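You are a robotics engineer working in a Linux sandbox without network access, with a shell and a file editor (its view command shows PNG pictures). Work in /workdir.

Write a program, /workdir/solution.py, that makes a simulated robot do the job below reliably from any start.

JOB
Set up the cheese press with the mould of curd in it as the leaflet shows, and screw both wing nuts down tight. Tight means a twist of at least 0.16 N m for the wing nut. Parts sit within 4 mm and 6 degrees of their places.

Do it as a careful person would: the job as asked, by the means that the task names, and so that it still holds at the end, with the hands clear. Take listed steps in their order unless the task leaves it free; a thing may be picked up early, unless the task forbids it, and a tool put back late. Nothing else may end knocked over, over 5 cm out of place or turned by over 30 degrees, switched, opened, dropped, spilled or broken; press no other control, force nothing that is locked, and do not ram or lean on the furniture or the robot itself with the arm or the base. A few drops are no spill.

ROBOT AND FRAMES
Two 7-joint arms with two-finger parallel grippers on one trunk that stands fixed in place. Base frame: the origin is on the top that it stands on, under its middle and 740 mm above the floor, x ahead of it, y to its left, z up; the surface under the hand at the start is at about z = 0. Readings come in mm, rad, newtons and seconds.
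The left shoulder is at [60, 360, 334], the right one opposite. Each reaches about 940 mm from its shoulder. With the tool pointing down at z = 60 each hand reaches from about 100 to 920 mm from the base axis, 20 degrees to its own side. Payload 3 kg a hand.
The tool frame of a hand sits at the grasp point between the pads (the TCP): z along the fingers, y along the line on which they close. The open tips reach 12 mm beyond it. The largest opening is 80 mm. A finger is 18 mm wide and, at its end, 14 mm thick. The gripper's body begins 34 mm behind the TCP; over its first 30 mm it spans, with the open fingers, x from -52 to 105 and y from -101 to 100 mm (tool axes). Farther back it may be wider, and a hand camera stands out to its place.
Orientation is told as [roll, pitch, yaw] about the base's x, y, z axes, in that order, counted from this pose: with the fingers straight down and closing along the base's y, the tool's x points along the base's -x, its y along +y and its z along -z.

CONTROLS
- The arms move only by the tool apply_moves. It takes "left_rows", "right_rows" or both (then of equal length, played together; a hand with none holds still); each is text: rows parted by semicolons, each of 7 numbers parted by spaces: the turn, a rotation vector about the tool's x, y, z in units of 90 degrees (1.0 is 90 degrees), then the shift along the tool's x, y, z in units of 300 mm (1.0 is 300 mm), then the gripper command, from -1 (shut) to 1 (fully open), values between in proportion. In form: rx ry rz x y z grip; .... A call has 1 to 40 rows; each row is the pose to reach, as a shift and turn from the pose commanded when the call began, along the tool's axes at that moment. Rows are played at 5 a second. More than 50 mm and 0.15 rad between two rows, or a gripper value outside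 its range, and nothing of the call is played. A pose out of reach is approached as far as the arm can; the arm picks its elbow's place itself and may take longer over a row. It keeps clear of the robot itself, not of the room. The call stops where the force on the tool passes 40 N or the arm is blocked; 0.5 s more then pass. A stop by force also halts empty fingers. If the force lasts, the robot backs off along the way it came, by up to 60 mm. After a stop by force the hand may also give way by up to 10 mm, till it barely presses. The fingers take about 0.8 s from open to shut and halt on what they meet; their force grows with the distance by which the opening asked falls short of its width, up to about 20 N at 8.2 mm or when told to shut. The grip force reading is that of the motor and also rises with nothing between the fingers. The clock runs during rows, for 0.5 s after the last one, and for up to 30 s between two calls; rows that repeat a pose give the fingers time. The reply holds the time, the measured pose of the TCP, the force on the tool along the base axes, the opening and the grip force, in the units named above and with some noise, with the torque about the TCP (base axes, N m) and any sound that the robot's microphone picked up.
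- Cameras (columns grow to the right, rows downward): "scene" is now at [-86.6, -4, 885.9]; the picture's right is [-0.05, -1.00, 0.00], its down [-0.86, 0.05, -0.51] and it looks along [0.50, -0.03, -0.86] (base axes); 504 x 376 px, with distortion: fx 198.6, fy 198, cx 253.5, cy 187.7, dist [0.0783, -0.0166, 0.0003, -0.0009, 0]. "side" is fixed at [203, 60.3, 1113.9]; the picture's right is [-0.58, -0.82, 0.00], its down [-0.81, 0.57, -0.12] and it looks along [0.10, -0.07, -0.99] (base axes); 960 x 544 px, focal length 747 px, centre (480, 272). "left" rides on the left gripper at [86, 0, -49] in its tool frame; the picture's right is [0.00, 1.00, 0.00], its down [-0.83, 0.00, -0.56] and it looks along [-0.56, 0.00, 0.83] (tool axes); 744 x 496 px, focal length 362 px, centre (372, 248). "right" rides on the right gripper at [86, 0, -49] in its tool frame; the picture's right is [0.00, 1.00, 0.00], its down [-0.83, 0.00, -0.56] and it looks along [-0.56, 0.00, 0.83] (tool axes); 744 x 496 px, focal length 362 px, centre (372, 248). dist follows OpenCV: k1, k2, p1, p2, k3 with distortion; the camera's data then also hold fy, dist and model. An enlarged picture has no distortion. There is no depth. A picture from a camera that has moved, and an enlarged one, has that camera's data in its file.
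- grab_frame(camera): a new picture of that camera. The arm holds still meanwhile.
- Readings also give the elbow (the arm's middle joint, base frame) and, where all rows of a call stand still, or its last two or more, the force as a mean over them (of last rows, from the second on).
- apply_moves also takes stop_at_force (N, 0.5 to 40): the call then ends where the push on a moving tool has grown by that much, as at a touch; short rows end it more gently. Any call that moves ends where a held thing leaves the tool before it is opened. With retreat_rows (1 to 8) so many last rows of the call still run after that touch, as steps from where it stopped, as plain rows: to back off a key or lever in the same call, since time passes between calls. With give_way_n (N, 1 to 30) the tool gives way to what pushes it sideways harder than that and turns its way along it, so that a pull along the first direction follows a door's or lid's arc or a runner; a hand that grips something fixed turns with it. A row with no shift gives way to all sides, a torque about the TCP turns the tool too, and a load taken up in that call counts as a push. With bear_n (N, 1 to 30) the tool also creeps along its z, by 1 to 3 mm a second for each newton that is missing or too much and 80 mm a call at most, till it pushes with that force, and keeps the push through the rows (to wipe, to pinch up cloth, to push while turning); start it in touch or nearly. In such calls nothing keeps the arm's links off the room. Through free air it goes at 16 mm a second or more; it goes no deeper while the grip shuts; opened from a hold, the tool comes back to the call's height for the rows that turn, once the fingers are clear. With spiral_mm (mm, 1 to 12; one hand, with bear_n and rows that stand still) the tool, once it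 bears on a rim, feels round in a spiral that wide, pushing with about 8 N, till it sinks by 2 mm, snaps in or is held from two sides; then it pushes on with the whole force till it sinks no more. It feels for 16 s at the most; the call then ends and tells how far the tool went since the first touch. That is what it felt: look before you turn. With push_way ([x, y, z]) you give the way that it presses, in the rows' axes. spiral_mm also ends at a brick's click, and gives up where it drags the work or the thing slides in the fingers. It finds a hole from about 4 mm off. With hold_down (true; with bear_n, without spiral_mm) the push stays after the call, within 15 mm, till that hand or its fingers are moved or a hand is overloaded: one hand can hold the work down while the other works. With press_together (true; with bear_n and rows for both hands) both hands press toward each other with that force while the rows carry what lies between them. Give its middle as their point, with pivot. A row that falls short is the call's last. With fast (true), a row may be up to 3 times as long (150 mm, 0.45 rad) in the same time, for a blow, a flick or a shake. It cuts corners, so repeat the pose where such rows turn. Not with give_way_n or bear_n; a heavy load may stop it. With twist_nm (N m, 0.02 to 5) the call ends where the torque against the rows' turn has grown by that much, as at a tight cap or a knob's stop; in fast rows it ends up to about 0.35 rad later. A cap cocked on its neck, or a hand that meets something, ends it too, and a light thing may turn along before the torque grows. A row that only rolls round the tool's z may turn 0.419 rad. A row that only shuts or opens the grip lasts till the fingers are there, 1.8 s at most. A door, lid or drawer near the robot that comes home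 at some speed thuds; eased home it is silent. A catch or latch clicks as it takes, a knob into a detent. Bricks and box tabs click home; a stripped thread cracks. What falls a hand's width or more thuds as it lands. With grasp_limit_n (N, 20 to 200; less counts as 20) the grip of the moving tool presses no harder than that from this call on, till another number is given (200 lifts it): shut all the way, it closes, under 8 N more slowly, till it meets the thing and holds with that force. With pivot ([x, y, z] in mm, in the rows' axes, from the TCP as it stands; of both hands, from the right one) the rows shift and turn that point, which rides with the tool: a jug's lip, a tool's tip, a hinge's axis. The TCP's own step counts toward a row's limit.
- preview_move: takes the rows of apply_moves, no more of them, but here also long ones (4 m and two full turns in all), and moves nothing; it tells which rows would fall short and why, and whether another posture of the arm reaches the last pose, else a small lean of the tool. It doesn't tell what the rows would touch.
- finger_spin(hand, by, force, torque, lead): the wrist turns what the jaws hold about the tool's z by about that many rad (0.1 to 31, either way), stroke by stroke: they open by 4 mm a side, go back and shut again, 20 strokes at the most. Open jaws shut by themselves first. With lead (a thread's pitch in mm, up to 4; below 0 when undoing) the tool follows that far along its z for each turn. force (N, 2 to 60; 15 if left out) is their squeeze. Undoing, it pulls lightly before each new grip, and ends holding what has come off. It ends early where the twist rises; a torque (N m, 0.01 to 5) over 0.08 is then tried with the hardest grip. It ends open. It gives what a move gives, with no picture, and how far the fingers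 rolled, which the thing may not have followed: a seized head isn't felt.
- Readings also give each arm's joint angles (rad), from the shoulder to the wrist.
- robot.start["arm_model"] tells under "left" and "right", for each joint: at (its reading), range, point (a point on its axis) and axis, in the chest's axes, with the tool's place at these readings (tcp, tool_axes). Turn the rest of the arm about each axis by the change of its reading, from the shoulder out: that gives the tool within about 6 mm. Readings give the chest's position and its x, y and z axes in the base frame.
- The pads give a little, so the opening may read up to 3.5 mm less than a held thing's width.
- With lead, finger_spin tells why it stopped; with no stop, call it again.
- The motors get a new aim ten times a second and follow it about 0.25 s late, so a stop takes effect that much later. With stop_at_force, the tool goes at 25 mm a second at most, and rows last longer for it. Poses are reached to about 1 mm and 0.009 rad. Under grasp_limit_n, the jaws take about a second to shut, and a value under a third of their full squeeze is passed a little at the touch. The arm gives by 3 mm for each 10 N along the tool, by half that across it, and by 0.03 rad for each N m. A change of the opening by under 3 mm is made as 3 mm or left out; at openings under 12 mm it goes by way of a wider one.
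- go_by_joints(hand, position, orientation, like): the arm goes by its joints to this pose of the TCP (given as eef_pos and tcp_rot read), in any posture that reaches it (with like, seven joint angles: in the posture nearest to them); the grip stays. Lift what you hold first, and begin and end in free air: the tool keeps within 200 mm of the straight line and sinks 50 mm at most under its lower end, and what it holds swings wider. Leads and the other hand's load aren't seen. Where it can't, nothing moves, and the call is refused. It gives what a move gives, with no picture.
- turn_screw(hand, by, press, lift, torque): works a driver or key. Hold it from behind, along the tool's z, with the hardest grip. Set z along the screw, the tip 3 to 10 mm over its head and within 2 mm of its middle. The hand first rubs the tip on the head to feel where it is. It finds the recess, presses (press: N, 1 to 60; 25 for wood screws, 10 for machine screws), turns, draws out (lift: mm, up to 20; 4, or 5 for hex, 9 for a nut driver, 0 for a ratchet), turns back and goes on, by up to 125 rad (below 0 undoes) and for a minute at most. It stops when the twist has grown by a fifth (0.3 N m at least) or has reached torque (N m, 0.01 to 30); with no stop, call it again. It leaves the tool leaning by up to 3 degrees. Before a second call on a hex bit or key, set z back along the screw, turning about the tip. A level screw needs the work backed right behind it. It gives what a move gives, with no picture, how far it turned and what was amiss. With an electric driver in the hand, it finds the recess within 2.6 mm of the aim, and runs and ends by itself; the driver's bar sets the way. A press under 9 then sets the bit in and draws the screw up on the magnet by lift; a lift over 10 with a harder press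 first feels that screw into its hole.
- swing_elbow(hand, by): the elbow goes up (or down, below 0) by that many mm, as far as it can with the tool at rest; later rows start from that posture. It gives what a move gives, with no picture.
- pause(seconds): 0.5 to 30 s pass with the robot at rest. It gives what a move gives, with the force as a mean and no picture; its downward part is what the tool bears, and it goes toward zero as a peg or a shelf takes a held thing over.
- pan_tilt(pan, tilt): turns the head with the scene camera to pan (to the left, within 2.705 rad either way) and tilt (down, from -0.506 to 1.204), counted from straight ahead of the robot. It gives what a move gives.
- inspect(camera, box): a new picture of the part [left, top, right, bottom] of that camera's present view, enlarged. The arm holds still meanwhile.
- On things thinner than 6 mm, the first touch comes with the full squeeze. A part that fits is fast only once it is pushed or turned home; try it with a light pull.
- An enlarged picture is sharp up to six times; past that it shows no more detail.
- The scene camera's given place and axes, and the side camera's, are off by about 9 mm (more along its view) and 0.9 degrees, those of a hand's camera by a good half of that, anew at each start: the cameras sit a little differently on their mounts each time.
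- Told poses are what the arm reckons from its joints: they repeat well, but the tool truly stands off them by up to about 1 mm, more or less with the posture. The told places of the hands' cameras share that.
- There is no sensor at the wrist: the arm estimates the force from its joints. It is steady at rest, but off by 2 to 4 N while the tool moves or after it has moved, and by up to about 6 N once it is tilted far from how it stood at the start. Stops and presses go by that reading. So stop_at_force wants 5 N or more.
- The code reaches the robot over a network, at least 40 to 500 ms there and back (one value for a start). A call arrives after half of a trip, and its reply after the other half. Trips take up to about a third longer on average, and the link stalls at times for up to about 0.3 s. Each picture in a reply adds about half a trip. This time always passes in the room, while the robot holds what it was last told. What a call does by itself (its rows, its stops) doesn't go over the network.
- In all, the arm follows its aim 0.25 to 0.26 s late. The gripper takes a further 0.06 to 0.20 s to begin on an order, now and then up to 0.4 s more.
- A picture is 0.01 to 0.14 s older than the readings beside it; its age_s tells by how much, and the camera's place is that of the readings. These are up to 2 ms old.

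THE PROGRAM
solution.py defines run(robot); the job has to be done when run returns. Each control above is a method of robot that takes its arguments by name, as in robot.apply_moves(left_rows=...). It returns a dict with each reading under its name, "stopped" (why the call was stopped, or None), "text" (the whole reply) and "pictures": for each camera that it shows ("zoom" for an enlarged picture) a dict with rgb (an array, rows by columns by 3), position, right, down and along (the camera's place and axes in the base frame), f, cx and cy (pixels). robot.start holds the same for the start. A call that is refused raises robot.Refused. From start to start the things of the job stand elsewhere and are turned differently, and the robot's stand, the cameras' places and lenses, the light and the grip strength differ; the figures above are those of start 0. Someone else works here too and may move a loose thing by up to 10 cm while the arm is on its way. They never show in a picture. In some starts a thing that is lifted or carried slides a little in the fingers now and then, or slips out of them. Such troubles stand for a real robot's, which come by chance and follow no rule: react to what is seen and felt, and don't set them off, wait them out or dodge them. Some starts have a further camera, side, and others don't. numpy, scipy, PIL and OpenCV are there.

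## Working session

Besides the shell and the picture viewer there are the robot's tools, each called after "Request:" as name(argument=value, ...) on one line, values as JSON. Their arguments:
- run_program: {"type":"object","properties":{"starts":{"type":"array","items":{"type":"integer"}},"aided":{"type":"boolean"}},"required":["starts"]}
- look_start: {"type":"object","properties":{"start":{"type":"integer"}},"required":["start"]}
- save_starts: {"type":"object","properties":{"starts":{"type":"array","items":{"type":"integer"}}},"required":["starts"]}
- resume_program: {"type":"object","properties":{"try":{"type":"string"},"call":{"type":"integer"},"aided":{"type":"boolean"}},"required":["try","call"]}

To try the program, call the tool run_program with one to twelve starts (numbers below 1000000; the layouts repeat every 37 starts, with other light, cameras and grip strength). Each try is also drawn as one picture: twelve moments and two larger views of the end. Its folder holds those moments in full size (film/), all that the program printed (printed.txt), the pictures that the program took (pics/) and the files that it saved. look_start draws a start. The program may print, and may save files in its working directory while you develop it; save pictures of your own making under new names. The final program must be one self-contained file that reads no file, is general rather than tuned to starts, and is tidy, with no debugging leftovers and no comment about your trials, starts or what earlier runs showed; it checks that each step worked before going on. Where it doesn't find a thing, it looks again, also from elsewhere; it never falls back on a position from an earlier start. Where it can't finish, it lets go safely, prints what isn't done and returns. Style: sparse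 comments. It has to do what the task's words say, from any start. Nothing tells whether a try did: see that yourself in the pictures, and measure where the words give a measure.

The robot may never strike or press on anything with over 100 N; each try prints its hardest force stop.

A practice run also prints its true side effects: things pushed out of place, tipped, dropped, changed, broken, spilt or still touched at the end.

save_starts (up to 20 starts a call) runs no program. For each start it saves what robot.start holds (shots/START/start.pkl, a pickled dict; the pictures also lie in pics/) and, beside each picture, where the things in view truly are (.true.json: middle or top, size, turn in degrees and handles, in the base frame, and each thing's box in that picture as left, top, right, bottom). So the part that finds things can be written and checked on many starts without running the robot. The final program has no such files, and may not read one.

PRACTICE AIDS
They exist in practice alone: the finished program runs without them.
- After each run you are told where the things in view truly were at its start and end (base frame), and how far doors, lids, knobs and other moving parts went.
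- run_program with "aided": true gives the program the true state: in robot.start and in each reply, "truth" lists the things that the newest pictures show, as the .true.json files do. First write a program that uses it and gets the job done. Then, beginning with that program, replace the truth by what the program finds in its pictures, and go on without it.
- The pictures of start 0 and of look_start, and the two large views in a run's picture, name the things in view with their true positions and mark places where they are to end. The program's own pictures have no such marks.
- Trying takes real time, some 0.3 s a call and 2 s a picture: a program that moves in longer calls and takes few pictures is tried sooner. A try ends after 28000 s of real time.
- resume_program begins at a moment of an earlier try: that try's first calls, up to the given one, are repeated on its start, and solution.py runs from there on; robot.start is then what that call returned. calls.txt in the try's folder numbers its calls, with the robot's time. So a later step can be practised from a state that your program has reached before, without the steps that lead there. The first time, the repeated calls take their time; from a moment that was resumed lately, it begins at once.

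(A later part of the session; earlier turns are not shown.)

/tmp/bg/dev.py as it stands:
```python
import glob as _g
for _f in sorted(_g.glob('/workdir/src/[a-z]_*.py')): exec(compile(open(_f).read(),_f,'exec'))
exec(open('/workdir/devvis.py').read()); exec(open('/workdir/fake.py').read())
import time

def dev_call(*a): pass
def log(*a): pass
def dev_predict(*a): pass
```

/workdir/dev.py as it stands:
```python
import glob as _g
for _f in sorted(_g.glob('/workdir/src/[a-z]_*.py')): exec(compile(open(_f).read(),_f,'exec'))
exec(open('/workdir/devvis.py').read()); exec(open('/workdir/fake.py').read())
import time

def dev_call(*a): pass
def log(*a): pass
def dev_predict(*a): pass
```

```bash
cd /workdir && awk '/=== STEP 5/{f=1} /=== STEP 7/{f=0} f' runs/043_start127/log.txt | cut -c1-170; grep -h "height wooden\|height metal" runs/04[0-3]*/log.txt | cut -c1-80; cat /tmp/p.py
```

```text
[419] === STEP 5 wooden bar
[420]   route left 3 2.30 direct 2.20
[425]   s51 locate 0.96/82 0.84
[427]   s52 locate 0.88/106 0.75
[429]   s53 locate 0.90/104 0.72
[433]   s54 locate 0.93/69 0.68
[436] pick wooden bar left [379.33 208.26  30.92] tilt 0.00 pitch 28.00
[439] opening 40.00 40
[442]   s55 hold 0.88/45 0.88 [0.25 0.2  0.06 0.08 0.01 0.09]
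[442]   route left 3 2.60 direct 1.50
[449]   posture left [ 0.14  0.84 -1.53 -1.81  0.85  1.27 -0.01] got [ 0.14  0.77 -1.49 -1.82  0.81  1.32  0.02]
[449]   s56 press 0.59/98 [ 0.75  0.25 -0.   -0.   -0.   -0.04]
[458]   s57 hold 0.81/45 0.81 [ 0.04 -0.09  0.12 -0.13 -0.06 -0.15]
[458]   s58 guide 0.51/256 [-0.68  0.17 -0.    0.   -0.    0.09]
[461]   s59 hold 0.86/45 0.86 [-0.01  0.01  0.09 -0.08  0.   -0.03]
[466] entry 0 [0. 0. 0.] -13.65 False
[466]   s60 hold 0.76/45 0.76 [-0.03 -0.04  0.09  0.07  0.12  0.04]
[468]   stop apply_moves the force on the tool changed by as much as was as [-0.4  1.3  0.9]
[470]   stop apply_moves the force on the tool changed by as much as was as [-0.8  1.2  0.4]
[471]   stop apply_moves the force on the tool changed by as much as was as [-0.1  2.2  0.1]
[472]   stop apply_moves the force on the tool changed by as much as was as [-0.1  1.5 -0.2]
[472] height wooden bar 50.56 entry 81.50 drop 0.00
[480]   s61 seated 0.19/169 0.16 [ 5.86 -0.74  2.21  0.07  0.06 -0.12]
[480] === STEP 6 washer
[497]   posture right [ 0.08  0.17 -0.03 -2.47  0.16  2.17  0.19] got [ 0.01  0.17  0.03 -2.47  0.15  2.17  0.19]
[497]   s62 locate 0.76/86 0.70
[498]   s63 locate 0.80/86 0.73
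[501]   s64 locate 0.69/86 0.63
[506]   drift right [ 0.02  0.17  0.03 -2.47  0.14  2.17  0.2 ] -> [ 0.01  0.28  0.04 -2.47  0.18  2.25  0.16] got [ 0.07  0.28 -0.01 -2.47  0.2   2.24  0.15]
[506]   s65 locate 0.76/86 0.73
[508] pick washer right [ 418.6  -319.68   23.  ] tilt 0.00 pitch 30.00
[510] opening 22.10 24
[514]   s66 hold 0.89/66 0.89 [ 0.59  0.43 -0.2  -0.05 -0.35 -0.03]
[517]   s67 press 0.35/338 [-0.58 -0.79 -0.   -0.   -0.    0.19]
[520]   s68 hold 0.88/66 0.88 [ 0.09 -0.01 -0.07 -0.04 -0.05 -0.02]
[520]   s69 guide 0.35/402 [-0.02  0.95 -0.44 -0.   -0.    0.  ]
[524]   s70 hold 0.85/66 0.85 [ 0.01  0.01  0.   -0.03  0.   -0.02]
[528] entry 0 [0. 0. 0.] -8.06 False
[528]   s71 hold 0.71/66 0.71 [ 0.06  0.02 -0.04 -0.03  0.12 -0.02]
[530]   stop apply_moves the force on the tool changed by as much as was as [-1.1  0.3  2.1]
[531]   stop apply_moves the force on the tool changed by as much as was as [-1.2 -0.7  2.1]
[534] height washer 12.21 entry 63.50 drop 8.00
[541]   s72 seated 0.81/133 0.61 [ 0.03 -0.49  1.    0.07  0.06 -0.  ]
[420] height wooden bar -0.36 entry 80.98 drop 0.00
[582] height wooden bar 45.36 entry 80.94 drop 0.01
[485] height wooden bar -0.41 entry 80.70 drop 0.00
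[780] height metal bar -1.05 entry 23.70 drop -0.00
[476] height wooden bar 0.07 entry 81.24 drop 0.00
[450] height wooden bar 0.66 entry 81.50 drop 0.00
[874] height metal bar 0.60 entry 24.50 drop -0.00
[525] height wooden bar -0.04 entry 81.00 drop 0.00
[809] height metal bar -0.41 entry 24.00 drop -0.01
[633] height wooden bar -0.75 entry 80.51 drop -0.00
[984] height metal bar 2.08 entry 23.51 drop 0.00
[460] height wooden bar 0.22 entry 81.58 drop 0.00
[754] height metal bar -0.54 entry 24.58 drop -0.00
[472] height wooden bar 50.56 entry 81.50 drop 0.00
[815] height metal bar 1.15 entry 24.50 drop -0.00
[637] height wooden bar 0.00 entry 81.09 drop -0.00
[944] height metal bar 0.38 entry 24.09 drop -0.00
exec(open('dev.py').read())
def truth(n):
    out=[]
    for f in sorted(glob.glob(f'shots/{n}/pics/*.true.json')):
        for t in json.load(open(f))['things']:
            if t['name'] in KIND and not any(o['name']==t['name'] and o['centre']==t['centre'] for o in out): out.append(t)
    return out
def world(n):
    tr=truth(n); r=Room(Fake(n))
    if not any('wooden' in t['name'] for t in tr) or not any('metal' in t['name'] for t in tr): return None
    M=true_mat(tr); r.mat=Thing(MAT,M); th=[]
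    for t in tr:
        x=true_thing(t,M)
        if x.model is NUT and t['tilt']>60:
            R=turn(EZ*np.radians(t['yaw']))@(turn(EX*np.radians(t['tilt'])) if t['tilt']>100 else turn(EY*(.3 if t['foot_top_z'][0]<5 else 0))@ON_SIDE)
            Rs=[R]+([turn(R[:,2]*-.6)@R,turn(R[:,2]*.6)@R] if t['tilt']<100 and t['foot_top_z'][0]<5 else [])
            Rs=[R for R in Rs if abs(R[2,0])<.5]
            x=max((Thing(NUT,pose(np.array(t['centre'])-R@NUT.middle,R)) for R in Rs),key=lambda x:(apply(x.T,NUT.body)[:,2]-ground(r.mat,apply(x.T,NUT.body))).min())
        th.append(x)
    r.frame=[t for t in th if t.model is FRAME][0]; r.loose=[t for t in th if t.model is not FRAME]
    r.furniture=[block(-400,1000,-1200,1200,-50,0),block(0,120,25,515,-20,345,at=M@pose((157.5,0,0),turn(EY*.42))),block(-155,155,-420,420,-10,12,at=M),block(365,900,-1200,1200,0,1100,at=M)]+rests_under(r.loose)
    for a in r.arms: r.robot.q[a.side]=PARKED.copy()
    r.readings={**r.readings,**r.robot.r()}
    return r
def desc(w):
    G=w.leg[-1]; return f"{w.arm.side[0]}{w.cost:.1f}"
def pitch(g): return int(round(np.degrees(np.arcsin(np.clip(g.T[2,0],-1,1)))))
if __name__=='__main__':
  for n in [int(a) for a in sys.argv[1:]]:
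    r=world(n)
    if r is None: print(n,'skip'); continue
    P=Planner(r); line=''; T0=time.time()
    for k in range(len(STEPS)):
        seat=Seat(k,r.stacked); line+=' | '+seat.part.name[:4]; t0=time.time()
        for hop in range(4):
            c=[t for t in r.loose if t.model is seat.part]
            if not c: line+=' unseen'; break
            try: thing,way,rests=P.next_move(c,seat)
            except Setback as e: line+=f' FAIL@{c[0].middle.round()}'; r.loose.remove(c[0]); break
            line+=f' {desc(way)}p{pitch(way.grasp)}'+'S'*(way.grasp.wide!=way.grasp.ajar)
            if rests is None:
                w=P.place(way.arm,way.grasp,seat,thing); line+=f'>{w.cost:.1f}'; r.loose.remove(thing)
                if seat.part is WASHER: line+=f'd{(r.frame.back@w.leg[-1]@inv(w.grasp.T))[2,3]-seat.z:.0f}'
                break
            w=P.put_down(way.arm,way.grasp,rests,thing); T=w.leg[-1]@inv(w.grasp.T); R=T[:3,:3].copy(); T[2,2]=np.clip(T[2,2],-1,1)
            if R[2,2]>.9: R=level(T)
            elif seat.part is NUT: R=axes(R[:,2]*(1,1,0),EZ*np.sign(R[2,1]))@turn(EZ*.3)
            r.loose[r.loose.index(thing)]=Thing(seat.part,set_down(seat.part,R,apply(T,seat.part.middle)[None],r.mat)[0]); line+=f'~{np.degrees(np.arccos(T[2,2])):.0f}'
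        if time.time()-t0>15: line+=f' [{time.time()-t0:.0f}s]'
        r.stacked.append(Thing(seat.part,seat.T))
    print(n,line,round(time.time()-T0),flush=True)
```

```bash
cd /workdir && grep -l "height wooden bar 45.36" runs/*/log.txt; f=$(grep -l "height wooden bar 45.36" runs/*/log.txt); awk '/=== STEP 5/{f=1} /=== STEP 7/{f=0} f' $f | cut -c1-150 | tail -32; awk '$2>460 && $2<481' runs/043_start127/calls.txt | cut -c1-160 | head -30; head -3 runs/043_start127/calls.txt | cut -c1-200
```

```text
runs/040_start78/log.txt
[563]   s66 hold 0.84/48 0.84 [ 0.02  0.02  0.04  0.1  -0.    0.02]
[568]   stop apply_moves the force on the tool changed by as much as was as [-0.1  0.3  0.6]
[568] entry 1 [0.86 1.35 0.  ] -0.09 True
[568]   s67 hold 0.79/48 0.79 [-0.02  0.02 -0.   -0.06 -0.01 -0.04]
[575] entry 2 [-0.73  1.42  0.  ] -13.60 False
[575]   s68 hold 0.73/48 0.73 [ 0.09 -0.08 -0.07 -0.07 -0.05  0.03]
[578]   stop apply_moves the force on the tool changed by as much as was as [-1.7  2.3  2.1]
[579]   stop apply_moves the force on the tool changed by as much as was as [-0.7  1.5  2.3]
[581]   stop apply_moves the force on the tool changed by as much as was as [-1.   1.9  1.1]
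[582]   stop apply_moves the force on the tool changed by as much as was as [-0.7  2.   1.5]
[582] height wooden bar 45.36 entry 80.94 drop 0.01
[582] SETBACK the wooden bar doesn't go down to its seat
[583]   stop apply_moves the force on the tool changed by as much as was as [-9.4  6.3  2.7]
[601]   s69 press 0.34/441 [-4.33  0.8   0.   -0.   -0.    0.54]
[612]   s70 seated 0.29/384 0.25 [-0.09 -4.02  1.49 -6.95 -1.32  0.27]
[612] === STEP 6 washer
[626]   s71 locate 0.70/79 0.63
[628]   s72 locate 0.76/86 0.69
[631]   s73 locate 0.64/86 0.59
[636]   s74 locate 0.72/87 0.68
[640] pick washer right [ 410.61 -317.64   23.93] tilt 0.00 pitch 30.00
[642] opening 21.40 24
[646]   s75 hold 0.87/64 0.87 [-0.24 -0.35 -0.1  -0.1  -0.09 -0.06]
[649]   posture right [ 0.01 -0.01  0.53 -2.41 -0.14  2.18 -0.5 ] got [ 0.22 -0.01  0.32 -2.41 -0.14  2.17 -0.5 ]
[651]   s76 press 0.50/235 [ 0.05  0.63 -0.    0.    0.   -0.09]
[656]   s77 hold 0.87/64 0.87 [-0.06 -0.02  0.03 -0.11 -0.02 -0.06]
[656]   s78 guide 0.65/402 [ 0.01  0.74 -0.45  0.   -0.    0.  ]
[660]   s79 hold 0.85/64 0.85 [-0.03 -0.01  0.01 -0.07 -0.04 -0.04]
[665] entry 0 [0. 0. 0.] -7.61 False
[665]   s80 hold 0.69/63 0.69 [-0.04 -0.03  0.05 -0.05  0.05 -0.03]
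[668] height washer 12.27 entry 62.94 drop 8.00
[677]   s81 seated 0.66/126 0.52 [ 0.03 -1.14 -0.41 -0.14  0.78  0.01]
276 461.1 s apply_moves
277 461.3 s grab_frame
278 462.7 s apply_moves
279 466.4 s apply_moves
280 466.5 s grab_frame
281 468.5 s apply_moves
282 469.6 s apply_moves
283 470.8 s apply_moves
284 472.1 s apply_moves
285 473.2 s apply_moves
286 474.0 s apply_moves
287 477.1 s apply_moves
288 477.2 s grab_frame
289 479.8 s apply_moves
290 480.0 s inspect
1 1.6 s apply_moves
2 3.7 s apply_moves
3 5.5 s go_by_joints
```

```bash
cd /workdir && python3 ms.py 043_start127 60 61 67 72 >/dev/null; cat ms.py
```

```text
import sys,numpy as np,cv2
# ms.py RUN n n n ... : montage of overlays -> v/m.png
run=sys.argv[1]; ims=[]
for a in sys.argv[2:]:
    import glob
    f=f'runs/{run}/s{int(a):03d}.jpg' if a.isdigit() else glob.glob(f'runs/{run}/pics/{int(a[1:]):03d}_*.png')[0]
    im=cv2.imread(f); ims.append(cv2.resize(im,(558,372),interpolation=cv2.INTER_AREA))
c=3 if len(ims)!=4 and len(ims)>2 else 2
while len(ims)%c: ims.append(np.zeros_like(ims[0]))
cv2.imwrite('v/m.png',np.vstack([np.hstack(ims[i:i+c]) for i in range(0,len(ims),c)]))
```

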